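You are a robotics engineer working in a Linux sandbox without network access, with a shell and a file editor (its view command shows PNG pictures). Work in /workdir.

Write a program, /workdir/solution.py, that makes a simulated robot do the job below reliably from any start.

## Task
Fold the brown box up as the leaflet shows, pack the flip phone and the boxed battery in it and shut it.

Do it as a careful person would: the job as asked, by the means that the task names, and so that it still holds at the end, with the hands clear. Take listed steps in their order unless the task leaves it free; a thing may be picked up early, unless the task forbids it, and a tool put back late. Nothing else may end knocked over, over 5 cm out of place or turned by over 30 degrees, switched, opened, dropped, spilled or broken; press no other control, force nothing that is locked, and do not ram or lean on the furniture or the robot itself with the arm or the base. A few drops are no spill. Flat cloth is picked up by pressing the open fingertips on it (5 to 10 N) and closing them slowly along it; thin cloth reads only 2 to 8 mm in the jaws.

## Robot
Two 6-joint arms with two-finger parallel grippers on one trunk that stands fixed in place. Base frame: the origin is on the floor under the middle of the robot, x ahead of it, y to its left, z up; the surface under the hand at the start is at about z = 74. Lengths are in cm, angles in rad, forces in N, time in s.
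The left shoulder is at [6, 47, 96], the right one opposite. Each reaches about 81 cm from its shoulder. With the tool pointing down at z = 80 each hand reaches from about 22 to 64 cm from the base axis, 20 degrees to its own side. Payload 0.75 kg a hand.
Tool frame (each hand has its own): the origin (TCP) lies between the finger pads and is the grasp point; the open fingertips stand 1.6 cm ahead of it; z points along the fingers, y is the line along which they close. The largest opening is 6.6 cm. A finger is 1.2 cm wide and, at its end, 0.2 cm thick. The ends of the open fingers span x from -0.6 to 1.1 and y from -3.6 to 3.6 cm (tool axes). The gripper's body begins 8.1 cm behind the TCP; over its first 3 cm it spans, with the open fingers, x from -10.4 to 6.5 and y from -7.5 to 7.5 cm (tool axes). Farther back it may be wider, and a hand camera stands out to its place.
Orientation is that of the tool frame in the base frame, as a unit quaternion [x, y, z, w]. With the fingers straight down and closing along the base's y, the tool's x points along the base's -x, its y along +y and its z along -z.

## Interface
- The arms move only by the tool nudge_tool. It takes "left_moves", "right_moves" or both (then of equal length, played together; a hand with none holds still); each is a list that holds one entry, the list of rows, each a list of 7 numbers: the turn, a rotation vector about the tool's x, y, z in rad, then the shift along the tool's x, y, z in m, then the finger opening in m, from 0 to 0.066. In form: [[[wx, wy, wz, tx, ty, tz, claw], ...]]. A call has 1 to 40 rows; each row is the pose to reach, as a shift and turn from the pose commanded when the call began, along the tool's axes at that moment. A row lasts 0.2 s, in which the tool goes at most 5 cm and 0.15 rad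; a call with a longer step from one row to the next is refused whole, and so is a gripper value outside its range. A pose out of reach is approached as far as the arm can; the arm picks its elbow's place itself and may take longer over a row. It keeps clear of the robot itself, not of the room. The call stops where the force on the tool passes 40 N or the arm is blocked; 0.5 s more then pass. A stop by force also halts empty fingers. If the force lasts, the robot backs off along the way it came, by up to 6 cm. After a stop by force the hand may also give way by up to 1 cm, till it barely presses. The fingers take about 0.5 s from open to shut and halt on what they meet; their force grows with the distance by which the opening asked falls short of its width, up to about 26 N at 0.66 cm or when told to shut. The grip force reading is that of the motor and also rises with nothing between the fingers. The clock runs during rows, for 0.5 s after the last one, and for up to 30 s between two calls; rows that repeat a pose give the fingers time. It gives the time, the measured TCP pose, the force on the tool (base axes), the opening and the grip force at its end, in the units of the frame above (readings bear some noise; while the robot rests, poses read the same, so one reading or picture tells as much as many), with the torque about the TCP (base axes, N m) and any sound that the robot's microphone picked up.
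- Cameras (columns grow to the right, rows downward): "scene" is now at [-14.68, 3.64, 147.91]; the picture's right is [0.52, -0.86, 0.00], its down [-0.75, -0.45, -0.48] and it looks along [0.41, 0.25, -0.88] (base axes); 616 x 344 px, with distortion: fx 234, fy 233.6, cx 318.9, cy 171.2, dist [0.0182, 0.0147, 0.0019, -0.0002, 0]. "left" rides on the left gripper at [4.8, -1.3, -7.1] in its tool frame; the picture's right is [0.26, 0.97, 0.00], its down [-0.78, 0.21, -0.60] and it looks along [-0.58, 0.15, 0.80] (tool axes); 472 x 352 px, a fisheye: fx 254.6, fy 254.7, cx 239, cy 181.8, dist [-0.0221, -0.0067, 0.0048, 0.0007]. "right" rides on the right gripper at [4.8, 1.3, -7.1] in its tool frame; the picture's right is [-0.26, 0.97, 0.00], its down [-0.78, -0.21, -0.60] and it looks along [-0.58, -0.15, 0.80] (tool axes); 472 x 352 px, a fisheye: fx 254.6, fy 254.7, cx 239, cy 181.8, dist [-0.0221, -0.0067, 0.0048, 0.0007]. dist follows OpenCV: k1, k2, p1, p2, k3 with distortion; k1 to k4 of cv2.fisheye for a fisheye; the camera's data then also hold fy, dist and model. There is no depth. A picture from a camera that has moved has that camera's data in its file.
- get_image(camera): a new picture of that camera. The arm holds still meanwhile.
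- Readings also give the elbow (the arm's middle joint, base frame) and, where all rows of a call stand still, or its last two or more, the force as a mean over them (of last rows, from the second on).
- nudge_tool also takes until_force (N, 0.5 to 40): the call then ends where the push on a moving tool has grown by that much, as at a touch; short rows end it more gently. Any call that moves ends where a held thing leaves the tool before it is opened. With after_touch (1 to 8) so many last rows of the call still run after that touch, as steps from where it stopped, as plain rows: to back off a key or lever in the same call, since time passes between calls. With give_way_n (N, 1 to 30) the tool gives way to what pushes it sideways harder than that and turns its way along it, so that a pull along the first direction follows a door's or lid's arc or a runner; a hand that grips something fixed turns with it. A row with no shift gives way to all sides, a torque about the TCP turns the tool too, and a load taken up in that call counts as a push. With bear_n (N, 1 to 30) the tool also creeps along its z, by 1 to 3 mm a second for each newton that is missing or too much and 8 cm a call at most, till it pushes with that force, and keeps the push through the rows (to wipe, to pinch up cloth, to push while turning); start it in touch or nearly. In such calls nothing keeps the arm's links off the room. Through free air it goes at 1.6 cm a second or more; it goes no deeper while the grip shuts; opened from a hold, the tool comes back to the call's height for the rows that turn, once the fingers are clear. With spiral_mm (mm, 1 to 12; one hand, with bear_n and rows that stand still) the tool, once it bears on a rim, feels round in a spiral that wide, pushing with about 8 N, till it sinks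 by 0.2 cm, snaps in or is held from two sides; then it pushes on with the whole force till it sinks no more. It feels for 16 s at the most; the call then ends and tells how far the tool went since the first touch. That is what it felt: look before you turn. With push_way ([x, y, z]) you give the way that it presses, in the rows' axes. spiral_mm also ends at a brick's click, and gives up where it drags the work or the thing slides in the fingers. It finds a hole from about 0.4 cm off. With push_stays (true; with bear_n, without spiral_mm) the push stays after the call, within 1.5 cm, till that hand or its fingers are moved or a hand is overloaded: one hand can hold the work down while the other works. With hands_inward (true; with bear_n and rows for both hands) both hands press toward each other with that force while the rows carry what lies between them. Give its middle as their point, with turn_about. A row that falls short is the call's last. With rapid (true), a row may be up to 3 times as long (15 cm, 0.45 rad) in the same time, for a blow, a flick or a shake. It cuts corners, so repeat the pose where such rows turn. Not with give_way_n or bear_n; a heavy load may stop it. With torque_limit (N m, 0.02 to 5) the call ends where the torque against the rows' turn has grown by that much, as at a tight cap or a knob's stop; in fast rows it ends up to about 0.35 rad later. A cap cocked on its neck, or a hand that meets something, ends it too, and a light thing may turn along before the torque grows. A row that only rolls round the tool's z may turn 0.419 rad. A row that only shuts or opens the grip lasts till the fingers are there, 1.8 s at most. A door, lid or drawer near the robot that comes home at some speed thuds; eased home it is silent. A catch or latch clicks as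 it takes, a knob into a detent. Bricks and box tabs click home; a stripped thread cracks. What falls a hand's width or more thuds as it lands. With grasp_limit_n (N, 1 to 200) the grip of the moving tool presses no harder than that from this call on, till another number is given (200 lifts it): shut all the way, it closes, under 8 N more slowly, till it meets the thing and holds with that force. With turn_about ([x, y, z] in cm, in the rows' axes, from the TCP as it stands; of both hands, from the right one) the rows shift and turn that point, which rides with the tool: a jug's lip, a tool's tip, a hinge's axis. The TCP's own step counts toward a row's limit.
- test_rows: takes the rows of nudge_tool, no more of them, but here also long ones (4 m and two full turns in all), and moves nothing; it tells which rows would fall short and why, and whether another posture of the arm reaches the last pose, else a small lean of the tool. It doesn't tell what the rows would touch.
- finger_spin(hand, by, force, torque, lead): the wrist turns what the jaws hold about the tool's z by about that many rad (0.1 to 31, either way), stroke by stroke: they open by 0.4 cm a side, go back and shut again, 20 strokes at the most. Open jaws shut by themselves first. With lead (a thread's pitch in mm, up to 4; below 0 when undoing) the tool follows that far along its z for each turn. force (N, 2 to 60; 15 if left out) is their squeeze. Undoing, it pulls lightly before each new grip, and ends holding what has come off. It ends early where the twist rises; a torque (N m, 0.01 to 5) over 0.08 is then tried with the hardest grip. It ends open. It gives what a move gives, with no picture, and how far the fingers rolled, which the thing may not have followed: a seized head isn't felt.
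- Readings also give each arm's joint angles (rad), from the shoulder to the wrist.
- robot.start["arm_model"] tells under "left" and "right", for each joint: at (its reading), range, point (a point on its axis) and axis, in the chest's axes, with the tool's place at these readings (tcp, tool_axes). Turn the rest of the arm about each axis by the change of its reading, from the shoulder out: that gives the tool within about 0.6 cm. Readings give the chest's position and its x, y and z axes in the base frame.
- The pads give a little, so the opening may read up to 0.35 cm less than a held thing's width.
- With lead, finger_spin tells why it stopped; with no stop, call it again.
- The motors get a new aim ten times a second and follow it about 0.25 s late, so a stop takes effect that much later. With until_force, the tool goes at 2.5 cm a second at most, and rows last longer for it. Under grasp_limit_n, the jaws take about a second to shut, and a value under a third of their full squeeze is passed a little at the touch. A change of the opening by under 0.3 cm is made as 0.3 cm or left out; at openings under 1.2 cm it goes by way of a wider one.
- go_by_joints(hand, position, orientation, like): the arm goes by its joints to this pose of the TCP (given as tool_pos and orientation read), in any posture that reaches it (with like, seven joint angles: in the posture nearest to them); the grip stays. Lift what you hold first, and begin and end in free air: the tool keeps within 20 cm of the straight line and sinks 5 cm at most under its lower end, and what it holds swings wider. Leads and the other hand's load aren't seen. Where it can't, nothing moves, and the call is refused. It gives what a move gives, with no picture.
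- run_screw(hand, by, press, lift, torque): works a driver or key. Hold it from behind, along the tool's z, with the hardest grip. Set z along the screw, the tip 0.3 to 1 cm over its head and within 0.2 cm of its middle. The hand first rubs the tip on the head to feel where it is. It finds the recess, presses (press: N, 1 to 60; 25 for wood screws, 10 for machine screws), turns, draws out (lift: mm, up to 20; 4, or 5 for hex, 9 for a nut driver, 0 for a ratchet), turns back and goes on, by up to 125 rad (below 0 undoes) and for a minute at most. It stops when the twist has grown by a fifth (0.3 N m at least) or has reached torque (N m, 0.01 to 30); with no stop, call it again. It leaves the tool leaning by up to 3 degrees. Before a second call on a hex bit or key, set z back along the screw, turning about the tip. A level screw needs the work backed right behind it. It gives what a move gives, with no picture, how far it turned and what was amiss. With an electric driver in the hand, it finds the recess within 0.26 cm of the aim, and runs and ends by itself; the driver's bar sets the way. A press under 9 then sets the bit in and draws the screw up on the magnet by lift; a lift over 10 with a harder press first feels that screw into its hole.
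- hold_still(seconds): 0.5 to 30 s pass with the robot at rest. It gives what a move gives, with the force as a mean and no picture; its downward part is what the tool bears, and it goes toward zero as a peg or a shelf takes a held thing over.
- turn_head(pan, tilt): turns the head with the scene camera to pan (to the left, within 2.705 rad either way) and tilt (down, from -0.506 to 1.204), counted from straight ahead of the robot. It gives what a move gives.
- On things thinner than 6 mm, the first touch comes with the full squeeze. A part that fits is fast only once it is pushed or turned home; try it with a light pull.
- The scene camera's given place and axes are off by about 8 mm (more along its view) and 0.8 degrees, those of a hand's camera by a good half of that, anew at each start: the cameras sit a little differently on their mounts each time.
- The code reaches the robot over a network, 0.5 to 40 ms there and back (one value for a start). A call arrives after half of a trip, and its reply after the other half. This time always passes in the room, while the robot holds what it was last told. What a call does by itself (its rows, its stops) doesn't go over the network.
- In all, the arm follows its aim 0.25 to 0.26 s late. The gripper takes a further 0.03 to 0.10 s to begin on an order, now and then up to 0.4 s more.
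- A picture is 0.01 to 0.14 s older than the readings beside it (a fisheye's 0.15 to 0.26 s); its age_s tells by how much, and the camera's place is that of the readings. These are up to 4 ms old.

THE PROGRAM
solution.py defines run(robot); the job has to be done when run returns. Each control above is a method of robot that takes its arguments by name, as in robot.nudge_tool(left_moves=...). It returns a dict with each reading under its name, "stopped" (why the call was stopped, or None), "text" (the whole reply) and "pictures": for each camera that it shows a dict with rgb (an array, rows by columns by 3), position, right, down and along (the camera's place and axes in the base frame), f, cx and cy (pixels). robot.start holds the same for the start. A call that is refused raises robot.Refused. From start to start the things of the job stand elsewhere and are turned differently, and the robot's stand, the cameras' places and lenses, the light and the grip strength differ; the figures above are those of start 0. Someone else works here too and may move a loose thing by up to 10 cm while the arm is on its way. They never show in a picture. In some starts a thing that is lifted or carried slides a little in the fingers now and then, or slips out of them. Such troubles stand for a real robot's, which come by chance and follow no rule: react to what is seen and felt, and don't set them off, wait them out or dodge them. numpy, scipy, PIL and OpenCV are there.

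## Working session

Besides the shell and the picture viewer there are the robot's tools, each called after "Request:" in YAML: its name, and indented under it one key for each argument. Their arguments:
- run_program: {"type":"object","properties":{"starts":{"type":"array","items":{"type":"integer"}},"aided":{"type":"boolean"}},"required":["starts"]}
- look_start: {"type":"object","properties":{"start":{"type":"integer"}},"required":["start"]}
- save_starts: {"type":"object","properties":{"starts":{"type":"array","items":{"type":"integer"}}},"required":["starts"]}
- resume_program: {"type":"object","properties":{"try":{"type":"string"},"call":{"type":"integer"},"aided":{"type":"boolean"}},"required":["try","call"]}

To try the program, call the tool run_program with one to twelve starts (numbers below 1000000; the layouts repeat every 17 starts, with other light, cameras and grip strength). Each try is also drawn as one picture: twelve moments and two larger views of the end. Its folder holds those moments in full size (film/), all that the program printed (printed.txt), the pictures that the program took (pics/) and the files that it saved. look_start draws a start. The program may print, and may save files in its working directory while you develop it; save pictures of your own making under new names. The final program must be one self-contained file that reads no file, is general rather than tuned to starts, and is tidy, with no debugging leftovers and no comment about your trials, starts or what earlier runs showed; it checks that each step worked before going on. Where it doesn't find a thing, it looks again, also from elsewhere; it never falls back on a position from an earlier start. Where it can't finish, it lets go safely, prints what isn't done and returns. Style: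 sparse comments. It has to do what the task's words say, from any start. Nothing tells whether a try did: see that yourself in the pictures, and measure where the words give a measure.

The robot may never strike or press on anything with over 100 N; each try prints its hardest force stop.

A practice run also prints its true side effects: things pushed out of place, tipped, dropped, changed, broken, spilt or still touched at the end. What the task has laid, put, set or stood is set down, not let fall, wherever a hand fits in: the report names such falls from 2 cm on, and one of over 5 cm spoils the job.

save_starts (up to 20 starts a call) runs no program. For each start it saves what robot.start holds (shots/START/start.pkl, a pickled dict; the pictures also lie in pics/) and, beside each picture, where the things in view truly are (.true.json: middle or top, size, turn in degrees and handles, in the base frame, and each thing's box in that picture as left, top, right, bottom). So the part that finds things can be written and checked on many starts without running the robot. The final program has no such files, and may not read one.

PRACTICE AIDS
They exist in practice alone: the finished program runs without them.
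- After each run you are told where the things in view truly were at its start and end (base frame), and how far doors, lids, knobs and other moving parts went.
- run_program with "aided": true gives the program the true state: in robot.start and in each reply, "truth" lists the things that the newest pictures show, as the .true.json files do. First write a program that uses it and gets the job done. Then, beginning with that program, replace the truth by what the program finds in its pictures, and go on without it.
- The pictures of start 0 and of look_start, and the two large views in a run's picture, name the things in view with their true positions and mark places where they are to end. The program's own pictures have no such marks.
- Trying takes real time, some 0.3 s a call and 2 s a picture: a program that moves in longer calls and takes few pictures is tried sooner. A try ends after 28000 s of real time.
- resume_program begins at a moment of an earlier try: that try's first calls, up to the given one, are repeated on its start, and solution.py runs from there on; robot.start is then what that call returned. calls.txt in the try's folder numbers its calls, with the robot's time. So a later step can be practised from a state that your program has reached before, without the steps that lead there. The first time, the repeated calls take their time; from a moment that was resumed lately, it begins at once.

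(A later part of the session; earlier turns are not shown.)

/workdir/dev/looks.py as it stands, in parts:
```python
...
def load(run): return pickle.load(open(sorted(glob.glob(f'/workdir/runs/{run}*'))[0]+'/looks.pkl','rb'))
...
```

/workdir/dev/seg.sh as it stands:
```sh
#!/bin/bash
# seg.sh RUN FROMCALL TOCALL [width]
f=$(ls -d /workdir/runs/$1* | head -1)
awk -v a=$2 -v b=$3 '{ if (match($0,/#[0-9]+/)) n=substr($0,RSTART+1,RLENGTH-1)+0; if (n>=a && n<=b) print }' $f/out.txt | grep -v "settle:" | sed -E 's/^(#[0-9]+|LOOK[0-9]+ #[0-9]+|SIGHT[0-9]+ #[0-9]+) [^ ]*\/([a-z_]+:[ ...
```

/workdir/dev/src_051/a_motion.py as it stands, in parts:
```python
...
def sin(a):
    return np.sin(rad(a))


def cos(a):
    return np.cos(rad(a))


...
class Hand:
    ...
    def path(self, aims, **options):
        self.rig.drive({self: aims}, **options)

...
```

```bash
cd /workdir; for s in 18 19 20 21 22 25; do echo "== $s"; grep -E "TROUBLE|FAILED|CRASH|END|   ! .*(stop|block)" runs/051_start$s/out.txt | cut -c1-230; grep -E "^LOOK.*bend" runs/051_start$s/out.txt | awk '{printf "%s ", $2}' ; echo; done
```

```text
== 18
END t=1101 {'rs': 90, 'rbe': 89, 'rfe': 90, 'ls': 90, 'lbe': 89, 'rlW': 97, 'lfe': 90, 'llW': 98, 'bw': 87, 'fw': 89, 'wt': 92, 'l': 95, 'iw': 87, 'lf': 85}
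#71 #82 #93 #104 #117 #126 #136 #150 #161 #172 #181 #195 #206 #209 #220 #223 #233 #342 #353 #364 #383 #394 #462 #471 #482 #485 #495 #506 #521 #531 #542 #551 #554 #563 #574 #590 #600 #610 
== 19
   ! #137 stopped in row 8 (left hand): the held thing left the tool; the commanded pose is now the measured one
   ! #244 stopped in row 5 (left hand): the held thing left the tool; the commanded pose is now the measured one
TROUBLE #705 the flip phone is not where it should be ['where:1875', 'pack_things:1637', 'where:1875', 'pack:1614', 'take:1530', 'sight:1513']
END t=1156 {'ls': 90, 'lbe': 89, 'rs': 90, 'rfe': 90, 'lfe': 90, 'llW': 96, 'rbe': 89, 'fw': 89, 'wt': 94, 'iw': 85, 'bw': 87, 'rlW': 93, 'l': 96, 'lf': 84}
#100 #111 #122 #131 #143 #165 #180 #191 #202 #217 #227 #238 #249 #264 #275 #383 #392 #401 #481 #491 #502 #513 #529 #539 #542 #553 #562 #573 #584 #587 #596 #607 #622 #632 #643 #654 
== 20
   ! #444 stopped in row 4 (right hand): the held thing left the tool; the commanded pose is now the measured one
   ! #447 stopped in row 3 (right hand): the held thing left the tool; the commanded pose is now the measured one
END t=1112 {'rs': 90, 'rfe': 90, 'rbe': 89, 'fw': 89, 'wt': 94, 'rlW': 97, 'iw': 85, 'bw': 87, 'lfe': 90, 'l': 96, 'ls': 90, 'lf': 84, 'lbe': 89, 'llW': 96}
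#99 #109 #120 #133 #142 #145 #156 #172 #183 #194 #208 #219 #229 #244 #255 #362 #373 #384 #404 #415 #486 #496 #507 #523 #534 #545 #548 #559 #568 #579 #582 #592 #607 #618 #628 
== 21
   ! #450 stopped in row 11 (left hand): the held thing left the tool; the commanded pose is now the measured one
   ! #463 stopped in row 7 (left hand): the held thing left the tool; the commanded pose is now the measured one
   ! #523 stopped in row 7 (left hand): the held thing left the tool; the commanded pose is now the measured one
END t=1169 {'rfe': 90, 'ls': 90, 'rs': 90, 'lfe': 90, 'lbe': 89, 'rbe': 89, 'fw': 89, 'wt': 94, 'iw': 85, 'llW': 97, 'bw': 87, 'rlW': 102, 'l': 93, 'lf': 86}
#70 #80 #90 #101 #110 #119 #130 #144 #154 #165 #181 #192 #202 #205 #215 #319 #330 #341 #361 #371 #433 #442 #454 #457 #468 #482 #492 #495 #505 #516 #528 #531 #542 #558 #568 #579 #594 #604 #614 #630 #641 #652 
== 22
   ! #170 stopped in row 10 (left hand): the held thing left the tool; the commanded pose is now the measured one
   ! #390 stopped in row 3 (right hand): the held thing left the tool; the commanded pose is now the measured one
LOOK90 #678 shut:1741/swing_lid:1707 FAILED [0.02 0.23] dpose [ 0.1  9.  -0.4] wt=82(+8.9) iw=97(-8.8) bw=70(+20.7) l=32(+30.4) lf=51(+4.5)
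TROUBLE #678 the box is not where it should be ['where:1875', 'shut:1741', 'where:1875', 'swing_lid:1707', 'look:1012']
LOOK91 #688 recover_:1883/recover:1790 FAILED [0. 0. 0.] dpose [  0.8  29.1 -45.5] lbe=86(+3.4) wt=75(+15.9) iw=104(-15.6) bw=42(+48.5) rbe=86(+4.7) l=22(+40.2) lf=52(+3.7)
LOOK92 #688 recover_:1883/recover:1790/find_box:1020 FAILED [0.23] dpose [  -5.4    7.7 -107.2] lbe=86(+3.4) wt=75(+15.9) iw=104(-15.6) bw=42(+48.9) rbe=86(+4.7) l=22(+42.0) lf=52(+3.7)
LOOK93 #693 shut:1735/hold_hem:1647/approach:1026 FAILED [ nan 0.37] dpose [  -8.5    1.4 -132.4] wt=75(+15.8) iw=104(-15.6) bw=19(+70.9) rbe=85(+5.6) l=0(+60.9) lf=49(+6.4)
LOOK95 #693 shut:1735/hold_hem:1647/approach:1026 FAILED [0.11 0.61] dpose [-16.3   3.7 -21.4] wt=75(+15.8) iw=104(-15.6) bw=19(+70.8) rbe=85(+5.6) l=0(+58.9) lf=49(+6.4)
TROUBLE #693 the box is not where it should be ['where:1875', 'shut:1735', 'hold_hem:1647', 'approach:1026', 'look:1012']
LOOK96 #702 recover_:1883/recover:1790 FAILED [ nan 0.02 0.47] dpose [-16.3   3.9 -18.9] lbe=83(+6.3) wt=75(+15.8) iw=104(-15.5) bw=19(+70.9) rbe=85(+5.6) l=0(+59.8)
LOOK97 #702 recover_:1883/recover:1790/find_box:1020 FAILED [0.45] dpose [ -12.9    4.  -168.9] lbe=83(+6.3) wt=75(+15.8) iw=104(-15.5) bw=19(+71.4) rbe=85(+5.6) l=0(+62.0)
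LOOK98 #707 shut:1735/hold_hem:1647/approach:1026 FAILED [0.   0.73] dpose [ -13.     4.  -169.1] lbe=82(+6.6) wt=75(+15.8) iw=104(-15.5) bw=19(+70.7) rbe=85(+5.6) l=0(+59.5) lf=49(+6.4)
LOOK100 #707 shut:1735/hold_hem:1647/approach:1026 FAILED [0.07 0.2 ] dpose [-15.6   5.2 -93.4] lbe=82(+6.6) wt=75(+15.8) iw=104(-15.5) bw=19(+69.5) rbe=85(+5.7) l=0(+57.1) lf=49(+6.4)
TROUBLE #707 the box is not where it should be ['where:1875', 'shut:1735', 'hold_hem:1647', 'approach:1026', 'look:1012']
LOOK101 #716 recover_:1883/recover:1790 FAILED [ nan 0.12 0.35] dpose [-15.3   5.5 -92.1] lbe=82(+7.0) wt=75(+15.7) iw=104(-15.5) bw=19(+70.6) rbe=85(+5.7) l=0(+59.8)
LOOK102 #716 recover_:1883/recover:1790/find_box:1020 FAILED [0.44] dpose [ -13.     4.  -169.3] lbe=82(+7.0) wt=75(+15.7) iw=104(-15.5) bw=19(+70.8) rbe=85(+5.8) l=0(+60.4)
LOOK103 #721 shut:1735/hold_hem:1647/approach:1026 FAILED [0.   0.73] dpose [ -12.9    4.1 -169.8] lbe=82(+7.2) wt=75(+15.7) iw=104(-15.5) bw=19(+70.6) rbe=84(+5.9) l=0(+60.3) lf=49(+6.5)
LOOK105 #721 shut:1735/hold_hem:1647/approach:1026 FAILED [0.04 0.22] dpose [-15.5   5.7 -93. ] lbe=82(+7.2) wt=75(+15.7) iw=104(-15.5) bw=19(+69.8) rbe=84(+5.9) l=0(+57.7) lf=49(+6.5)
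TROUBLE #721 the box is not where it should be ['where:1875', 'shut:1735', 'hold_hem:1647', 'approach:1026', 'look:1012']
LOOK106 #730 recover_:1883/recover:1790 FAILED [ nan 0.1  0.47] dpose [-14.1   8.2 -89.7] lbe=81(+7.6) wt=75(+15.7) iw=103(-15.4) bw=19(+70.7) rbe=84(+5.9) l=0(+61.5)
LOOK107 #730 recover_:1883/recover:1790/find_box:1020 FAILED [0.42] dpose [ -13.     3.9 -168.7] lbe=81(+7.6) wt=75(+15.7) iw=103(-15.4) bw=19(+70.6) rbe=84(+5.9) l=0(+60.3)
LOOK108 #735 shut:1735/hold_hem:1647/approach:1026 FAILED [0.   0.71] dpose [ -13.1    4.1 -169.7] lbe=81(+7.8) wt=75(+15.7) iw=103(-15.4) bw=19(+70.6) rbe=84(+6.0) l=0(+59.9) lf=49(+6.5)
LOOK109 #735 1735/hold_hem:1647/approach:1026/find_box:1020 FAILED [0.24] dpose [-15.4   6.2 -92.9] lbe=81(+7.8) wt=75(+15.7) iw=103(-15.4) bw=19(+70.2) rbe=84(+5.9) l=0(+59.4) lf=49(+6.5)
TROUBLE #735 the box is not where it should be ['where:1875', 'shut:1735', 'hold_hem:1647', 'approach:1026', 'look:1012']
LOOK110 #744 recover_:1883/recover:1790 FAILED [ nan 0.12 0.49] dpose [-14.2   8.2 -89.3] lbe=81(+8.1) wt=75(+15.6) iw=103(-15.4) bw=19(+71.2) rbe=84(+6.0) l=0(+62.6)
LOOK111 #744 recover_:1883/recover:1790/find_box:1020 FAILED [0.47] dpose [ -13.4    4.1 -170.5] lbe=81(+8.1) wt=75(+15.6) iw=103(-15.4) bw=19(+70.7) rbe=84(+6.0) l=0(+60.9)
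LOOK112 #749 shut:1735/hold_hem:1647/approach:1026 FAILED [0.   0.74] dpose [ -12.7    3.9 -168.8] lbe=81(+8.3) wt=75(+15.6) iw=103(-15.3) bw=19(+70.2) rbe=84(+6.1) l=0(+58.9) lf=49(+6.5)
LOOK113 #749 1735/hold_hem:1647/approach:1026/find_box:1020 FAILED [0.25] dpose [-15.4   6.1 -93. ] lbe=81(+8.3) wt=75(+15.6) iw=103(-15.3) bw=19(+70.2) rbe=84(+6.1) l=0(+59.2) lf=49(+6.5)
END t=1138 {'ls': 90, 'lfe': 90, 'lbe': 80, 'llW': 94, 'fw': 90, 'wt': 75, 'iw': 103, 'bw': 19, 'rs': 89, 'rbe': 84, 'l': 0, 'rfe': 90, 'rlW': 97, 'lf': 49}
#79 #89 #98 #109 #125 #136 #147 #162 #174 #185 #188 #199 #307 #318 #328 #348 #359 #427 #438 #449 #459 #475 #484 #495 #498 #509 #525 #536 #546 #562 #572 
== 25
   ! #415 stopped in row 4 (right hand): the held thing left the tool; the commanded pose is now the measured one
   ! #417 stopped in row 3 (right hand): the held thing left the tool; the commanded pose is now the measured one
   ! #512 stopped in row 6 (left hand): the held thing left the tool; the commanded pose is now the measured one
   ! #565 stopped in row 11 (left hand): the held thing left the tool; the commanded pose is now the measured one
TROUBLE #741 the jaws missed the flip phone ['where:1875', 'pack_things:1637', 'where:1875', 'pack:1614', 'take:1545']
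TROUBLE #824 the lid does not stay shut ['where:1875', 'shut:1744']
   ! #840 stopped in row 15 (left hand): the force on the tool passed its limit at 43 N (the readings are from after the stop); the commanded pose is now the measured one
TROUBLE #840 stopped in row 15 (left hand): the force on the tool passed its limit at 43 N (the readings are from after the stop); the commanded pose is now the measured one ['where:1875', 'shut:1741', 'where:1875', 'swing_lid:169
LOOK112 #849 recover_:1883/recover:1790 FAILED [0.34 0.75 0.65] dpose [ 0.3 -0.5 -1.6] iw=85(+3.0) wt=94(-3.0) lf=70(+17.5)
LOOK113 #853 shut:1735/hold_hem:1647/approach:1026 FAILED [0.49 0.62] dpose [ 0.2 -0.6 -1. ] iw=85(+3.0) wt=94(-3.0) lbe=91(-3.1) l=49(+36.6) bw=51(+35.0) lf=70(+17.5)
TROUBLE #853 the box is not where it should be ['where:1875', 'shut:1735', 'hold_hem:1647', 'approach:1026', 'look:1012']
LOOK115 #864 shut:1735/hold_hem:1647/approach:1026 FAILED [0.51 0.61] dpose [ 0.2 -0.6 -1.4] iw=85(+3.0) wt=94(-3.0) lbe=91(-3.1) l=49(+36.8) bw=51(+35.0) lf=70(+17.5)
TROUBLE #864 the box is not where it should be ['where:1875', 'shut:1735', 'hold_hem:1647', 'approach:1026', 'look:1012']
LOOK117 #875 shut:1735/hold_hem:1647/approach:1026 FAILED [0.51 0.63] dpose [ 0.2 -0.6 -1.2] iw=85(+3.0) wt=94(-3.0) lbe=91(-3.1) l=49(+37.0) bw=51(+35.0) lf=70(+17.5)
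TROUBLE #875 the box is not where it should be ['where:1875', 'shut:1735', 'hold_hem:1647', 'approach:1026', 'look:1012']
LOOK119 #886 shut:1735/hold_hem:1647/approach:1026 FAILED [0.52 0.63] dpose [ 0.2 -0.6 -1.4] iw=85(+3.0) wt=94(-3.0) lbe=91(-3.1) l=49(+37.2) bw=51(+35.0) lf=70(+17.4)
END t=1281 {'rfe': 90, 'iw': 85, 'wt': 94, 'fw': 89, 'llW': 98, 'lbe': 91, 'rs': 92, 'ls': 92, 'rbe': 92, 'l': 49, 'lfe': 90, 'bw': 51, 'lf': 70, 'rlW': 101}
#69 #79 #90 #101 #112 #122 #143 #157 #167 #178 #192 #201 #212 #227 #238 #248 #353 #362 #373 #457 #468 #479 #482 #491 #505 #517 #520 #531 #546 #557 #569 #572 #583 #599 #610 #621 #637 #647 #658 #674 #685 
```

View /workdir/runs/051_start22/film.png

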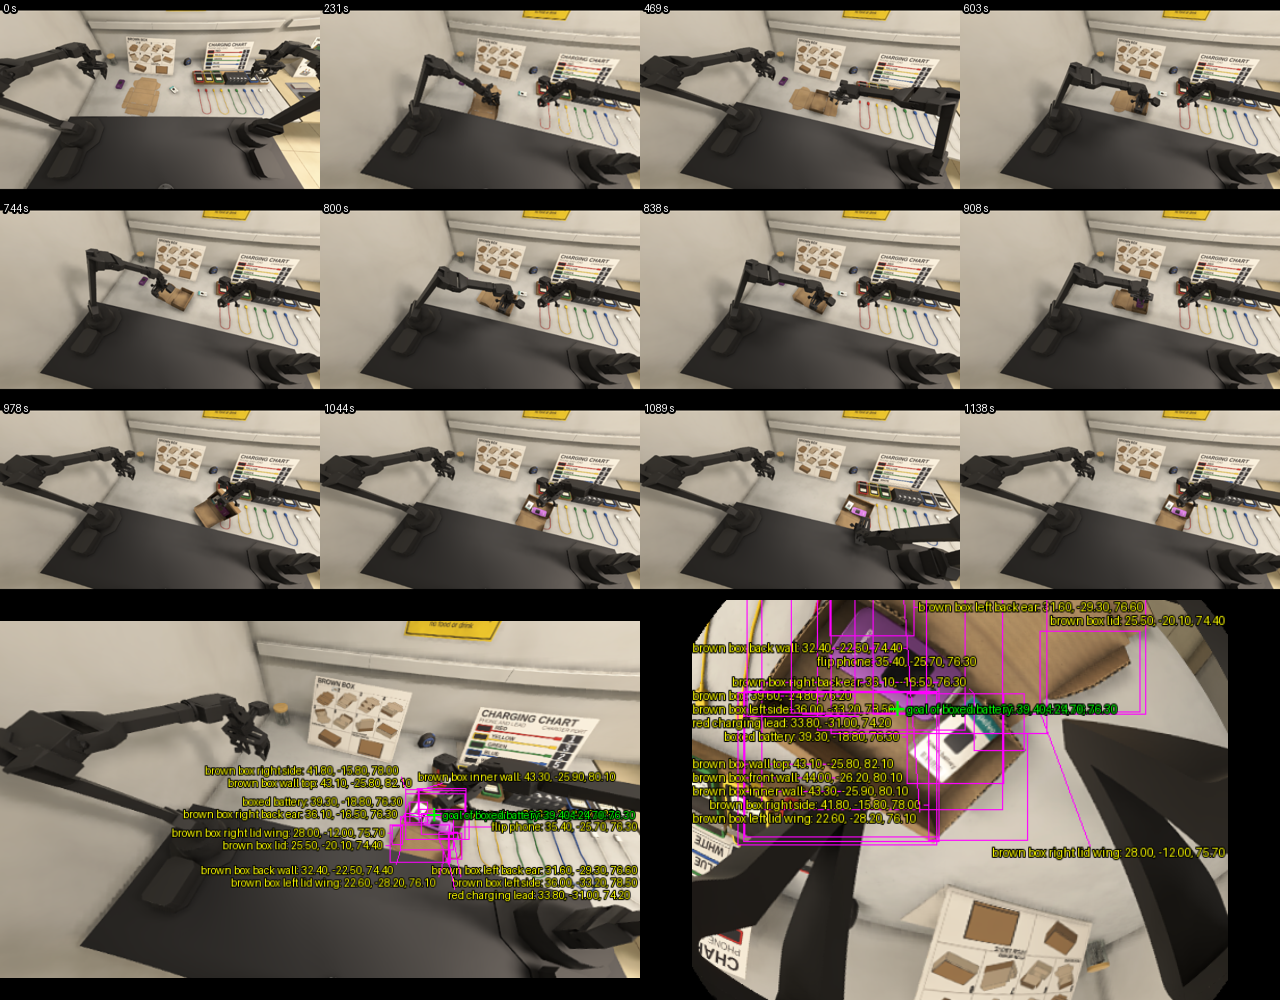

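```bash
cd /workdir && bash dev/seg.sh 051_start22 648 688 170; echo; bash dev/seg.sh 051_start25 730 826 170 | grep -v "travel\|shift" 
```

```text
#648 travel:248 l [37.4 3.1 22.8] e [0.2 0.2 0 ] g6.60 F [6 -2 1] 
MARK shut.0 648 t=923
#649 travel:248 r [-6.4 -0.3 7.7] e [-0.2 -0.1 -0 ] g0.00 F [-5 -6 3] 
LOOK87 #651 approach:1026 ok [1 0.99] dpose [0.3 0.2 0.1]
#652 hold_hem:1648 r [-5.3 -0.2 5.4] e [-0.1 -0.2 -0.1] g0.00 F [-4 -5 2] 
#655 hold_hem:1650 r [-5.1 -0.1 4.6] e [0 -0.1 0 ] g0.00 F [4 -3 20] wt=94 iw=85
#656 travel:248 l [15.6 -8.3 7.8] e [-0.4 -0 -0.4] g3.04 F [-6 5 1] 
#657 travel:250 l [15.6 -8.2 7.6] e [-0.4 0 -0.3] g3.04 F [1 -2 1] 
LOOK88 #659 approach:1026 ok [1 0.99] dpose [0.3 0.3 -0.2] wt=95(-3.9) iw=84(+3.9)
#660 lift_lid:1665 l [16 -7.9 5.9] e [-0.1 0.3 -0.2] g3.04 F [2 0 3] 
#663 lift_lid:1667 l [16.2 -8.1 2.9] e [0.2 0.1 -0.1] g3.04 F [1 -1 2] 
#664 lift_lid:1668 l [16.2 -8.2 2.8] e [0.2 0.1 -0.1] g0.18 F [-4 3 4] rlW=100
#665 lift_lid:1670 l [9.8 -9.2 10.6] e [1.7 -1 -0.1] g0.31 F [-11 19 4] bw=54 l=-3 rlW=94 box[37.9 2.4 88 ]
#667 lift_lid:1672 l [13.7 -8.2 7.1] e [0.2 0 -0.3] g3.00 F [8 -7 -3] bw=23 l=-1 rlW=98 box[37.7 2.5 89 ]
#668 lift_lid:1673 l [13.6 -8.3 13.3] e [0.1 -0 -0.1] g3.00 F [0 -1 -4] 
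LOOK89 #670 lift_lid:1676 ok [0.98 0.99] dpose [0.3 0.4 -0.5] wt=94(-3.2) iw=85(+3.2) l=-1(+2.9)
MARK swing_lid.0 670 t=950
#671 travel:248 l [24.4 -0.1 12.6] e [0.1 0.1 0 ] g0.00 F [6 -0 -4] 
#672 travel:250 l [23.1 -0.1 7 ] e [0 -0.1 -0.1] g0.00 F [-1 1 4] 
#673 swing_lid:1695 l [17.5 -0.4 3.1] e [0 -0.4 0.3] g0.00 F [-5 2 3] 
#674 swing_lid:1700 l [0.7 0.2 8.4] e [-0.6 0.2 0.6] g6.60 F [-5 6 6] bw=91 l=52
#675 swing_lid:1702 r [-11.7 -0.8 12.1] e [-0.4 -0.3 -0.7] g0.00 F [-1 -0 -7] lbe=88 wt=83 iw=96 bw=74 l=34 lf=51 box[38.1 -6.2 89 ] TILT33
#676 swing_lid:1703 l [1.5 0.3 6.4] e [0.4 0.3 -0.9] g6.59 F [-6 5 3] bw=70 TILT34
LOOK90 #678 swing_lid:1707 FAILED [0.02 0.23] dpose [0.1 9 -0.4] wt=82(+8.9) iw=97(-8.8) bw=70(+20.7) l=32(+30.4) lf=51(+4.5)
TROUBLE #678 the box is not where it should be ['where:1875', 'shut:1741', 'where:1875', 'swing_lid:1707', 'look:1012']
#679 withdraw:1763 l [5.4 0.1 5.4] e [0.3 0.1 -0.3] g6.59 F [1 -1 2] bw=68 rbe=88 l=32 TILT33
#680 withdraw:1764 l [5.4 0.1 5.4] e [0.3 0.1 -0.3] g6.59 F [1 -1 3] TILT33
#681 withdraw:1765 l [7.6 -0.1 13.5] e [0.1 -0.1 -0.4] g6.60 F [-0 1 -5] TILT33
#682 travel:236 r [-11.7 -0.7 15.7] e [-0.5 -0.2 -0.7] g0.00 F [-1 -0 -8] wt=76 iw=103 bw=66 l=33 box[38 -7.2 89 ] TILT41
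#683 travel:248 r [-25.2 5.3 18.7] e [-0.1 -0 -0.1] g6.58 F [6 5 -2] lbe=86 bw=41 rbe=86 l=22 box[37.3 -26.1 134 ] TILT73
#684 travel:236 l [7.5 -0.2 18.2] e [-0.1 -0.2 -0.3] g6.60 F [0 -0 -4] TILT73
#685 travel:248 l [37.3 4.1 22.9] e [0.3 0.2 0.1] g6.60 F [5 -3 1] TILT74
LOOK91 #688 recover:1790 FAILED [0 0 0] dpose [0.8 29.1 -45.5] lbe=86(+3.4) wt=75(+15.9) iw=104(-15.6) bw=42(+48.5) rbe=86(+4.7) l=22(+40.2) lf=52(+3.7)
LOOK92 #688 find_box:1020 FAILED [0.23] dpose [-5.4 7.7 -107.2] lbe=86(+3.4) wt=75(+15.9) iw=104(-15.6) bw=42(+48.9) rbe=86(+4.7) l=22(+42.0) lf=52(+3.7)
MARK shut.1 688 t=978

MARK pack_f.0 731 t=1068
SIGHT11 #732 find:1474 flip phone [46 46.5 74 ] 270 0.69 err [0.9 -1.36 0 ] -14
SIGHT12 #734 sight:1510 flip phone [46.2 46.7 74 ] 284 0.83 err [1.11 -1.23 0 ] 0
SIGHT13 #736 sight:1510 flip phone [46.2 46.5 74 ] 284 0.84 err [1.11 -1.36 0 ] 0
#737 take:1539 l [43.5 -8.5 2.7] e [-0.2 0 -0.2] g6.60 F [0 -0 3] 
#740 take:1541 l [43.6 -8.6 0.5] e [0 -0 0.1] g6.60 F [2 1 2] 
#741 take:1543 l [43.4 -8.4 1.8] e [-0 0.2 -0.2] g0.00 F [1 0 2] 
TROUBLE #741 the jaws missed the flip phone ['where:1875', 'pack_things:1637', 'where:1875', 'pack:1614', 'take:1545']
#742 withdraw:1763 l [43.4 -8.2 1.6] e [0 0.2 -0.2] g0.00 F [2 0 1] 
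#743 withdraw:1764 l [43.4 -8.2 1.6] e [0.1 0.3 -0.2] g0.00 F [-1 0 3] 
#744 withdraw:1765 l [43.4 -8.3 10.7] e [-0 0.1 -0.2] g0.00 F [0 -1 -4] 
LOOK102 #749 recover:1790 ok [1 1 1] dpose [0.5 -0.5 -0.9]
MARK pack_things.1 749 t=1088
MARK pack_b.1 749 t=1088
MARK pack_f.1 749 t=1088
SIGHT14 #750 find:1474 flip phone [40.5 51.8 74 ] 268 0.72 err [1.04 -1.25 0 ] -14
SIGHT15 #752 sight:1510 flip phone [40.6 51.9 74 ] 280 0.84 err [1.12 -1.12 0 ] -2
SIGHT16 #754 sight:1510 flip phone [40.6 51.8 74 ] 280 0.85 err [1.12 -1.25 0 ] -2
#755 take:1539 l [48.8 -3.2 2.7] e [-0.1 -0 -0.1] g6.57 F [-6 -2 2] 
#757 take:1541 l [49 -3.2 0.3] e [0.1 -0.1 -0.1] g6.57 F [2 0 3] 
#760 take:1543 l [48.3 -3 1.8] e [-0 0.2 -0.1] g5.02 F [5 1 1] 
#761 carry:1559 l [0.8 3.2 5.4] e [0.5 -0.2 -0.1] g5.02 F [-7 10 0] 
SIGHT17 #764 check_grip:1568 flip phone [35 2.9 79.7] 0 0.81 err [0.88 -0.6 -0.08] -2
LOOK103 #766 pack:1617 ok [1 1] dpose [0.5 -0.6 -0.9]
#767 pack:1620 l [0.2 3.2 5.6] e [-0.1 -0.2 0 ] g5.02 F [1 -1 1] 
#768 pack:1620 l [0.4 3.4 1.7] e [0.1 -0 0.7] g5.05 F [-1 2 9] 
#771 set_down:1580 l [-0.2 2.3 0.2] e [-0.5 -0 0.2] g5.02 F [1 -2 6] 
#772 set_down:1581 l [0.3 2.2 0 ] e [-0 -0.1 -0.1] g5.92 F [3 -4 -2] 
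#773 set_down:1583 l [0.5 1.9 7.7] e [0.2 0.2 -0.9] g5.92 F [0 -1 -4] 
#774 set_down:1584 l [0.5 1.9 7.8] e [0.2 0.2 -0.8] g6.60 F [-1 2 0] 
SIGHT18 #775 sight:1510 flip phone [35.6 3 74.3] 0 0.80 err [0.82 -0.51 -0.02] -1
LOOK104 #777 pack:1627 ok [1 0.99] dpose [0.5 -0.6 -1.1] lbe=89(-0.3) rbe=91(+0.2)
MARK shut.0 779 t=1125
LOOK105 #782 approach:1026 ok [1 0.99] dpose [0.5 -0.6 -1.1]
#783 hold_hem:1648 r [-5.1 -0.1 5.5] e [0 -0.1 -0 ] g0.00 F [1 1 2] 
#784 hold_hem:1650 r [-5.3 0.1 4.6] e [-0.1 0.1 0 ] g0.00 F [4 -1 21] TILT1
LOOK106 #788 approach:1026 ok [0.99 0.98] dpose [0.4 -0.5 -1 ]
#789 lift_lid:1665 l [15.9 -7.7 5.8] e [-0.2 0.3 -0.3] g3.04 F [1 -1 3] 
#792 lift_lid:1667 l [16.3 -8 2.9] e [0.3 0 -0 ] g3.04 F [-2 1 2] 
#793 lift_lid:1668 l [16.3 -8 2.8] e [0.2 0 -0 ] g0.19 F [-3 2 4] rlW=103
#794 lift_lid:1670 l [9.3 -8.7 10.8] e [1.2 -0.6 0.1] g0.37 F [-10 16 3] l=2 bw=52 rlW=99 box[38 2.9 89 ]
#796 lift_lid:1672 l [13.4 -8 7.4] e [-0.1 0.1 -0.1] g2.98 F [6 -8 -3] l=-1 bw=23 rlW=101
#797 lift_lid:1673 l [13.5 -7.8 13.7] e [-0 0.2 0.2] g2.98 F [-1 -0 -5] 
LOOK107 #799 lift_lid:1676 ok [0.97 0.96] dpose [0.4 -0.4 -0.4] l=-1(+3.0)
MARK swing_lid.0 799 t=1151
#802 swing_lid:1695 l [17.5 -0.2 3 ] e [0 -0.2 0.1] g0.00 F [-5 3 2] box[37.8 3 89 ]
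#803 swing_lid:1700 l [0.6 -0 8.4] e [-0.8 -0 0.6] g6.60 F [-1 3 4] iw=86 wt=93 l=52 bw=91
#804 swing_lid:1702 r [-11.4 -0.5 12.4] e [-0.2 -0 -0.3] g0.00 F [-0 -0 -6] 
#805 swing_lid:1703 l [1.2 -0.1 7 ] e [0.1 -0.1 -0.3] g6.60 F [-5 5 5] l=60
LOOK108 #807 swing_lid:1707 ok [1 0.98] dpose [0.5 -0.6 -0.5] l=60(-0.8)
MARK tuck_flap.0 807 t=1168
#808 tuck_flap:1713 r [-6.6 0.2 9.8] e [-0.1 0.2 -0.1] g0.00 F [-6 -6 1] 
#811 tuck_flap:1715 r [-5.7 -0.1 8.7] e [-0 -0.1 0 ] g0.00 F [-5 -5 3] 
#812 tuck_flap:1718 r [-4.5 0.1 7.3] e [0.3 0.1 -0 ] g0.00 F [-5 -8 4] l=66 bw=87 lf=86
#812 tuck_flap:1718 l [0.8 0 7.1] e [-0.3 0 -0 ] g6.60 F [-1 3 -4] l=66 bw=87 lf=86
#813 tuck_flap:1718 r [-3.5 0.7 6.6] e [0.6 0.7 -0.2] g0.00 F [-5 -11 4] l=70 bw=85 lf=117 box[37.6 3.1 89 ]
#813 tuck_flap:1718 l [0.8 0.2 6.9] e [-0.4 0.2 -0.2] g6.60 F [2 6 -5] l=70 bw=85 lf=117 box[37.6 3.1 89 ]
#814 tuck_flap:1718 r [-3.6 1.1 5.4] e [0.7 1.1 -0.2] g0.00 F [1 -4 4] bw=89 lf=123 box[37.3 3 89 ]
#814 tuck_flap:1718 l [0.3 0.4 6.6] e [-0.7 0.4 0 ] g6.60 F [-4 9 1] bw=89 lf=123 box[37.3 3 89 ]
#815 tuck_flap:1718 r [-3.8 1.2 4.3] e [0.9 1.2 -0.2] g0.00 F [1 -2 4] l=73 bw=91 box[37.3 2.8 89 ]
#815 tuck_flap:1718 l [-0 0.4 6.1] e [-0.7 0.4 0.2] g6.35 F [-6 13 4] l=73 bw=91 box[37.3 2.8 89 ]
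#816 tuck_flap:1721 r [-8.6 -0.1 7.4] e [0 0.2 -0.2] g0.00 F [6 6 -5] rbe=89 l=82 bw=86 lf=92
#816 tuck_flap:1721 l [0.3 0.4 5.7] e [-0.2 0.4 0.1] g6.45 F [0 -3 11] rbe=89 l=82 bw=86 lf=92
#817 tuck_flap:1724 l [-0.1 -0 5.7] e [-0.3 -0 1.1] g6.32 F [-8 9 20] box[37.8 2.5 89 ]
#818 tuck_flap:1724 l [-0.1 -0.1 5.7] e [-0.3 -0.1 1.1] g6.45 F [0 -4 32] lf=94
#820 tuck_flap:1726 l [2.1 0.1 10.2] e [0.1 0.1 -0.4] g6.60 F [6 -6 -2] llW=102 l=84 lf=92
LOOK109 #824 tuck_flap:1730 ok [1 1 0.98] dpose [0.5 -0.6 -1.5] llW=102(-4.5) lf=92(-5.2)
TROUBLE #824 the lid does not stay shut ['where:1875', 'shut:1744']
#825 withdraw:1763 r [-8.3 0.1 7.7] e [-0 0 0] g0.00 F [5 3 -3] 
#826 withdraw:1764 r [-8.3 0.1 7.7] e [-0 0 0] g0.00 F [4 3 -3] 
```

```bash
cd /workdir && python3 - <<'EOF'
import pickle,cv2,numpy as np,sys
sys.path.insert(0,'dev')
d=pickle.load(open('runs/051_start22/looks.pkl','rb'))
ims=[]
for k,i in ((87,0),(89,0),(90,0),(91,1)):
    v=d['looks'][k]['views'][i]; im=cv2.imdecode(v['pic']['png'],1)[:,:,::-1]; ims.append(cv2.resize(im,(708,528)))
cv2.imwrite('/tmp/a.png',np.vstack([np.hstack(ims[:2]),np.hstack(ims[2:])]))
EOF
```

```text
(no output)
```

View /tmp/a.png

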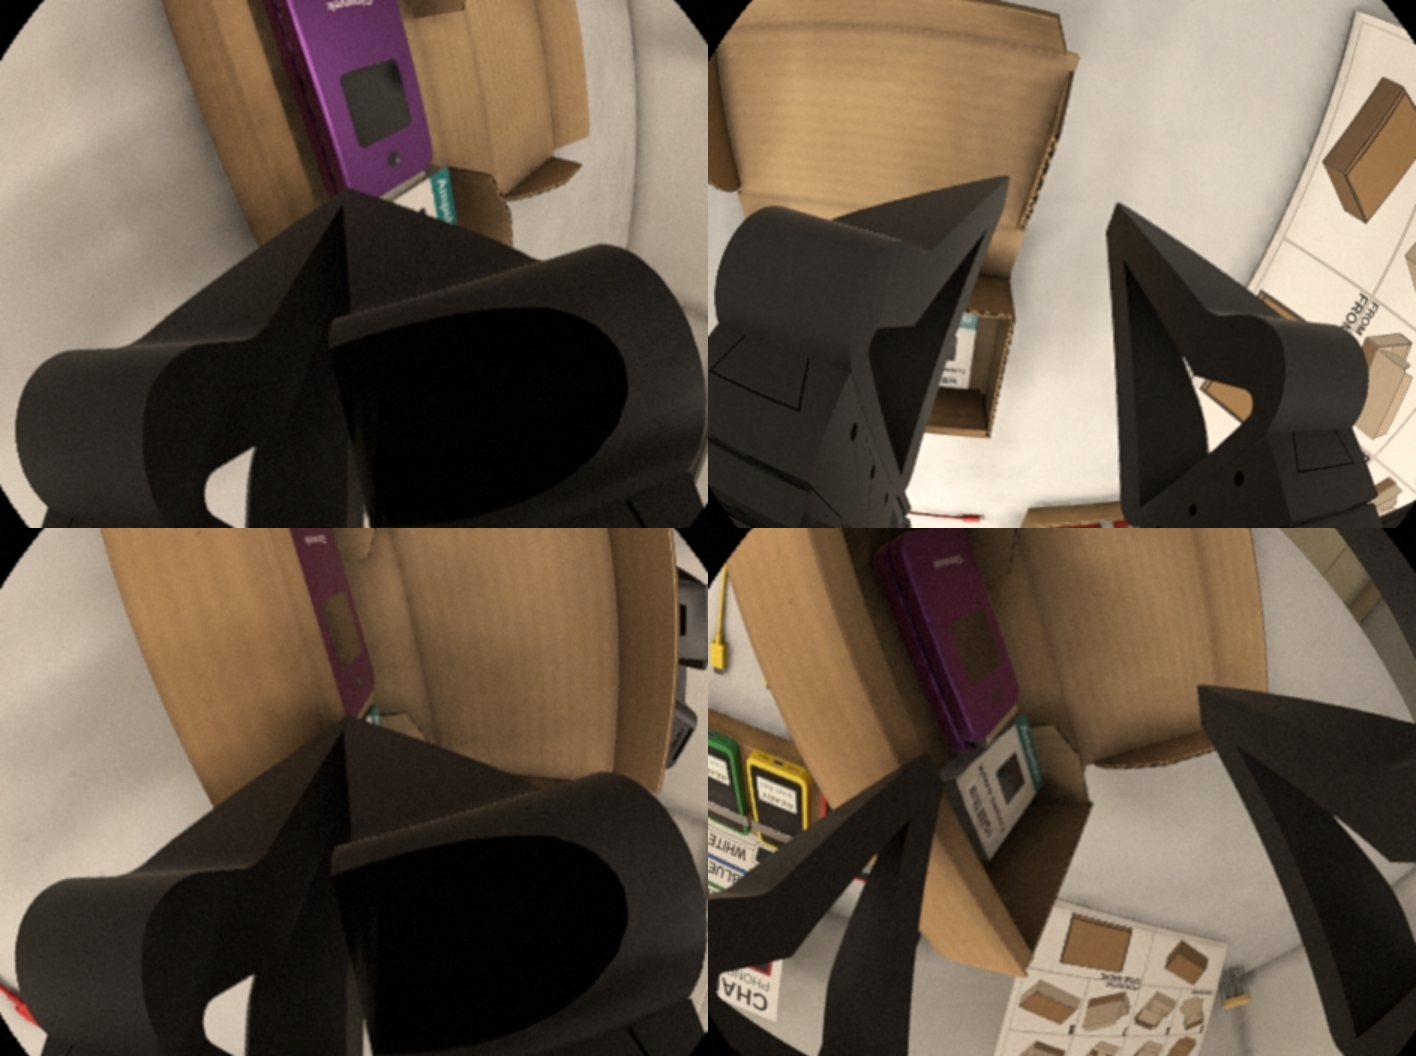

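```bash
cd /workdir && cat > dev/placed.py <<'EOF'
import pickle,sys,glob,numpy as np
np.set_printoptions(precision=2,suppress=True)
for r in sys.argv[1:]:
  for f in sorted(glob.glob(f'/workdir/runs/{r}*/looks.pkl')):
    d=pickle.load(open(f,'rb')); out=[]
    for s in d['sights']:
        L=[l for l in d['looks'] if l['n']>=s['n'] and l['pose'] is not None]
        if not s['t'] or not L or s['args'][-1]<74.1 or np.size(s['args'][1])<2 or s['args'][1][0]>20: continue
        P=L[0]['pose']; c,n=np.cos(np.radians(P[2])),np.sin(np.radians(P[2])); A=np.array([[c,-n],[n,c]])
        x=s['x']; c,n=np.cos(x[2]),np.sin(x[2]); B=np.array([[c,-n],[n,c]])
        t=(np.array(s['t'][0]['centre'][:2])-P[:2])@A; e=(s['r'][0][0][:2]-x[:2])@B
        out.append('%s%s %s d%s'%(s['thing'][0],'^' if s['args'][-1]>74.6 else '',t,(e-t).round(1)))
    print(f.split('/')[-2],*out)
EOF
python3 dev/placed.py 045 051
```

```text
045_start0
045_start13 b^ [ 0.48 -4.69] d[0.2 0.1] b [ 0.62 -4.61] d[-0.1 -0.5] f^ [0.35 2.89] d[0.  0.3] f [0.23 1.8 ] d[0.1 0.4]
045_start14 b^ [ 0.65 -4.28] d[ 0.  -0.1] b [ 1.12 -4.52] d[-0.1 -0.9] f^ [0.57 3.89] d[-0.2 -0.7] f [-0.05  2.6 ] d[ 0.  -0.3]
045_start6 b^ [ 0.84 -4.56] d[-0.8  0.2] b [ 1.5 -4.8] d[ 0.3 -0.7] b^ [ 0.38 -4.59] d[-1.4  0.3] b [ 2.82 -4.45] d[-1.5 -1. ] b^ [ 0.14 -4.51] d[-0.6  0.1] b [ 1.28 -4.7 ] d[ 0.2 -0.8] f^ [0.36 3.68] d[-0.  -0.5] f [-0.27  2.42] d[ 0.2 -0.1]
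045_start7 b^ [ 0.66 -4.68] d[0.2 0.1] b [ 0.52 -4.51] d[-0.3 -0.6] f^ [0.46 3.59] d[-0.  -0.6] f [-0.05  2.6 ] d[ 0.1 -0.3]
045_start9
051_start18 b^ [ 0.26 -4.59] d[0.3 0.1] b [ 0.4 -4.5] d[-0.  -0.6] f^ [0.2 3. ] d[0.  0.3] f [-0.   1.8] d[0.2 0.4]
051_start19 b^ [ 0.16 -4.6 ] d[-0.1  0.1] b [ 1.  -4.7] d[-0.1 -0.7] f^ [0.3 3.7] d[ 0.  -0.4] f [0.1 2.6] d[ 0.1 -0.3]
051_start20 b^ [ 0.45 -4.39] d[ 0.1 -0. ] b [ 0.52 -4.51] d[-0.1 -0.6] f^ [0.46 3.69] d[-0.1 -0.6] f [-0.06  2.3 ] d[-0.1 -0.4]
051_start21 b^ [-0.12 -4.5 ] d[0.1 0. ] b [ 0.42 -4.51] d[-0.  -0.6] f^ [0.25 3.  ] d[0.  0.2] f [-0.07  1.8 ] d[0.  0.5]
051_start22 b^ [ 0.18 -4.3 ] d[0.  0.1] b [ 0.3 -4.5] d[-0.1 -0.6] f^ [0.4 2.9] d[-0.1  0.3] f [0.2 1.8] d[0.1 0.4]
051_start25 b^ [ 0.  -4.5] d[0.4 0.1] b [ 0.54 -4.72] d[-0.  -0.6] f^ [0.33 3.79] d[-0.2 -0.4] f [0.35 3.09] d[-0.1 -0.3]
```

```bash
cd /workdir && for s in 18 19 20 21; do echo "== $s"; grep -E "tuck_flap:17(18|21|24)" runs/051_start$s/out.txt | grep -E " r \[|1724" | sed -E 's/^(#[0-9]+) [^ ]*\/([a-z_]+:[0-9]+) /\1 /; s/\[ +/[/g; s/ +/ /g; s/\. / /g; s/\.\]/]/g' | cut -c1-120; done; for s in 18 19 20 21 22 25; do grep -E "^MARK (fold|pack_things|shut|press_hem|clear|raise|roll|seat)" runs/051_start$s/out.txt | grep -v fold_ear_| awk '{printf "%s:%s ", $2,$3}'; echo; done
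```

```text
== 18
#711 r [-4.4 0.3 7.3] e [0.4 0.3 0 ] g0.00 F [-6 -9 2] bw=89 l=65 lf=98
#712 r [-3.5 0.6 6.7] e [0.6 0.6 -0.1] g0.00 F [-4 -11 4] rbe=89 bw=84 l=72 lf=120 box[38 2 89]
#713 r [-3.5 0.9 5.7] e [0.8 0.9 0 ] g0.00 F [2 -2 4] bw=87 lf=123
#714 r [-3.8 1.1 4.4] e [0.8 1.1 -0.1] g0.00 F [1 -2 4] bw=90 l=74 box[37.8 1.9 89 ]
#715 r [-8.6 -0.2 7.5] e [0.1 0.1 -0.2] g0.00 F [6 5 -5] bw=87 l=92 lf=87
#716 l [0.8 0.3 4.4] e [0.6 0.3 -0.2] g6.29 F [-8 10 14] rbe=91 bw=91 box[38.2 2 89 ]
#717 l [0.8 0.3 4.4] e [0.6 0.3 -0.2] g6.40 F [3 -5 23] l=94
== 19
#774 r [-4.4 0.2 7.4] e [0.4 0.2 0 ] g0.00 F [-7 -10 3] bw=88 l=64 lf=98
#775 r [-3.4 0.7 6.7] e [0.7 0.7 -0 ] g0.00 F [-6 -11 4] bw=84 l=71 lf=118 box[37.7 2.6 89 ]
#776 r [-3.5 0.9 5.6] e [0.8 0.9 -0.1] g0.00 F [2 -1 4] bw=87 lf=122 box[37.5 2.6 89 ]
#777 r [-3.7 1.1 4.4] e [1 1.1 -0 ] g0.00 F [0 -3 2] bw=91 l=73
#778 r [-8.6 -0.4 7.6] e [0 -0.1 -0.1] g0.00 F [6 6 -5] bw=86 l=87 lf=90 box[37.5 2.3 90 ]
#779 l [0.9 0.2 4.2] e [0.7 0.2 -0.4] g6.29 F [-8 10 12] bw=91 l=93 lf=87 box[37.7 2.2 89 ]
#780 l [1.1 0.2 4.2] e [0.9 0.2 -0.4] g6.35 F [2 -6 20] bw=88 l=95 lf=84
== 20
#733 r [-4.6 0.1 7.4] e [0.3 0.1 0.1] g0.00 F [-3 -8 4] bw=86 l=67 lf=83 box[37.3 3.1 89 ]
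#734 r [-3.7 0.6 6.8] e [0.5 0.6 0 ] g0.00 F [-5 -12 4] bw=84 l=72 lf=108
#735 r [-3.7 0.9 5.6] e [0.6 0.9 -0 ] g0.00 F [1 -2 4] bw=88 lf=115 box[37 3.3 89 ]
#736 r [-3.9 1 4.4] e [0.7 1 -0 ] g0.00 F [2 -2 3] bw=91 l=74 lf=120 box[37 3 89]
#737 r [-8.8 -0.3 7.2] e [-0.1 -0.1 -0.4] g0.00 F [6 5 -5] bw=87 l=93 lf=86
#738 l [0.8 -0.1 4.2] e [0.6 -0.1 -0.4] g6.30 F [-6 8 14] bw=91 box[37.6 3.1 90 ]
#739 l [1 -0.2 4.2] e [0.8 -0.2 -0.4] g6.37 F [3 -4 23] bw=89 l=95 lf=85
== 21
#756 r [-4.5 0.4 7.2] e [0.3 0.4 -0.1] g0.00 F [-3 -6 4] l=60 lf=99
#757 r [-3.4 1.1 6.5] e [0.7 1.1 -0.3] g0.00 F [-5 -8 4] lf=124 box[37.2 3.1 90 ]
#758 r [-3.5 1.4 5.4] e [0.8 1.4 -0.2] g0.00 F [1 -1 4] l=64
#759 r [-3.6 1.4 4.3] e [1 1.4 -0.1] g0.00 F [1 0 4] l=70 box[37.2 2.8 90 ]
#760 r [-8.7 0 7.2] e [-0 0.3 -0.4] g0.00 F [5 6 -5] rbe=89 bw=86 l=84 lf=92 box[37.3 2.2 91 ]
#761 l [0.9 0 4.3] e [0.7 0 -0.4] g6.30 F [-7 9 10] bw=91 l=93 lf=87 box[37.4 2.4 91 ]
#762 l [1.1 -0 4.3] e [0.9 -0 -0.3] g6.37 F [-4 3 22] lf=86
clear_table.0:44 fold_sides.0:68 fold_ls.0:68 fold_rs.0:136 fold_ears.0:233 fold_ear.0:250 fold_ear.1:269 fold_ear.2:298 fold_ear.3:317 fold_front.0:339 raise_front_wall.0:405 roll_hem.0:412 seat_hem.0:421 press_hem.0:434 fold_lid_flaps.0:446 fold_rlW.0:446 fold_llW.0:506 fold_lf.0:551 pack_things.0:610 shut.0:678 
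clear_table.0:44 fold_sides.0:87 fold_ls.0:87 fold_rs.0:165 fold_ears.0:275 fold_ear.0:293 fold_ear.1:312 fold_ear.2:341 fold_ear.3:358 fold_front.0:380 raise_front_wall.0:426 roll_hem.0:434 seat_hem.0:443 press_hem.0:453 fold_lid_flaps.0:465 fold_rlW.0:465 fold_llW.0:539 fold_lf.0:584 pack_things.0:654 pack_things.1:710 shut.0:739 
clear_table.0:44 fold_sides.0:86 fold_ls.0:86 fold_rs.0:156 fold_ears.0:255 fold_ear.0:274 fold_ear.1:291 fold_ear.2:319 fold_ear.3:338 fold_front.0:359 raise_front_wall.0:426 roll_hem.0:435 seat_hem.0:445 press_hem.0:459 fold_lid_flaps.0:470 fold_rlW.0:470 fold_llW.0:545 fold_lf.0:579 pack_things.0:628 shut.0:702 
clear_table.0:44 fold_sides.0:67 fold_ls.0:67 fold_rs.0:130 fold_ears.0:215 fold_ear.0:233 fold_ear.1:250 fold_ear.2:277 fold_ear.3:294 fold_front.0:316 raise_front_wall.0:380 roll_hem.0:388 seat_hem.0:397 press_hem.0:407 fold_lid_flaps.0:418 fold_rlW.0:418 fold_llW.0:492 fold_lf.0:528 pack_things.0:652 shut.0:723 
clear_table.0:44 fold_sides.0:66 fold_ls.0:66 fold_rs.0:109 fold_ears.0:199 fold_ear.0:217 fold_ear.1:236 fold_ear.2:265 fold_ear.3:282 fold_front.0:304 raise_front_wall.0:370 roll_hem.0:379 seat_hem.0:388 press_hem.0:400 fold_lid_flaps.0:412 fold_rlW.0:412 fold_llW.0:459 fold_lf.0:509 pack_things.0:572 shut.0:648 shut.1:688 shut.2:702 shut.3:716 shut.4:730 shut.5:744 
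clear_table.0:44 fold_sides.0:66 fold_ls.0:66 fold_rs.0:143 fold_ears.0:248 fold_ear.0:265 fold_ear.1:282 fold_ear.2:309 fold_ear.3:328 fold_front.0:350 raise_front_wall.0:398 roll_hem.0:405 seat_hem.0:414 press_hem.0:429 fold_lid_flaps.0:441 fold_rlW.0:441 fold_llW.0:531 fold_lf.0:583 pack_things.0:685 pack_things.1:749 shut.0:779 shut.1:833 shut.2:849 shut.3:860 shut.4:871 shut.5:882 
```

```bash
cd /workdir && python3 - <<'EOF'
import pickle,glob,numpy as np
np.set_printoptions(precision=2,suppress=True)
for f in sorted(glob.glob('/workdir/runs/051*/looks.pkl')):
    d=pickle.load(open(f,'rb')); out=[]
    for s in d['sights']:
        L=[l for l in d['looks'] if l['n']>=s['n'] and l['pose'] is not None]
        if not s['t'] or not L or s['thing'][0]!='f' or not s['view']['side']: continue
        h=np.radians(s['r'][0][1]); e=s['r'][0][0][:2]-s['t'][0]['centre'][:2]-(L[0]['post'][:2]-L[0]['pose'][:2])
        out.append('%d %s %s'%(s['r'][0][1],'%.1f'%(s['args'][-1]-74),e@np.array([[np.cos(h),-np.sin(h)],[np.sin(h),np.cos(h)]])))
    print(f.split('/')[-2],*out,sep=' | ')
d=pickle.load(open('/workdir/runs/051_start25/looks.pkl','rb'))
import cv2
ims=[cv2.resize(cv2.imdecode(d['sights'][k]['view']['pic']['png'],1)[:,:,::-1],(708,528)) for k in (16,18)]
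cv2.imwrite('/tmp/a.png',np.hstack(ims)); print(d['sights'][18]['t'])
EOF
```

```text
051_start18 | 166 0.0 [ 1.05 -0.06] | 166 0.0 [ 1.05 -0.06] | 180 5.6 [ 0.36 -0.06] | 180 0.3 [ 0.4  -0.16]
051_start19 | 298 0.0 [ 0.56 -0.18] | 298 0.0 [ 0.6  -0.11] | 0 0.0 [ 0.05 -0.27] | 0 0.0 [-4.18 -2.49] | 0 0.0 [-0.11 -0.09] | -2 0.0 [-0.    0.04] | -2 0.0 [-0.13  0.03] | 0 5.6 [ 0.43 -0.01] | 0 0.3 [0.27 0.05]
051_start20 | 328 0.0 [ 0.36 -0.17] | 328 0.0 [ 0.32 -0.1 ] | 0 0.0 [ 0.31 -0.17] | 0 0.0 [ 0.26 -0.17] | 0 0.0 [ 0.22 -0.17] | 0 5.4 [0.57 0.01] | 0 0.3 [ 0.41 -0.1 ]
051_start21 | 262 0.0 [0.73 0.31] | 264 0.0 [0.74 0.28] | 180 0.0 [ 0.16 -0.03] | 178 0.0 [-0.02  0.02] | 178 0.0 [-0.02  0.02] | 180 5.6 [ 0.26 -0.08] | 180 0.3 [ 0.5  -0.05]
051_start22 | 172 0.0 [0.27 0.22] | 172 0.0 [0.4  0.15] | 180 5.7 [ 0.34 -0.04] | 180 0.3 [ 0.44 -0.11]
051_start25 | 284 0.0 [0.86 0.42] | 284 0.0 [0.98 0.39] | 280 0.0 [0.68 0.52] | 280 0.0 [0.8 0.5] | 0 5.7 [ 0.38 -0.05] | 0 0.3 [0.34 0.08]
[{'name': 'flip phone', 'centre': [34.8, 3.5, 75.2], 'size': [10.2, 5.1, 1.8], 'yaw': 1.0, 'tilt': 0, 'foot_top_z': [74.3, 76.1]}]
```

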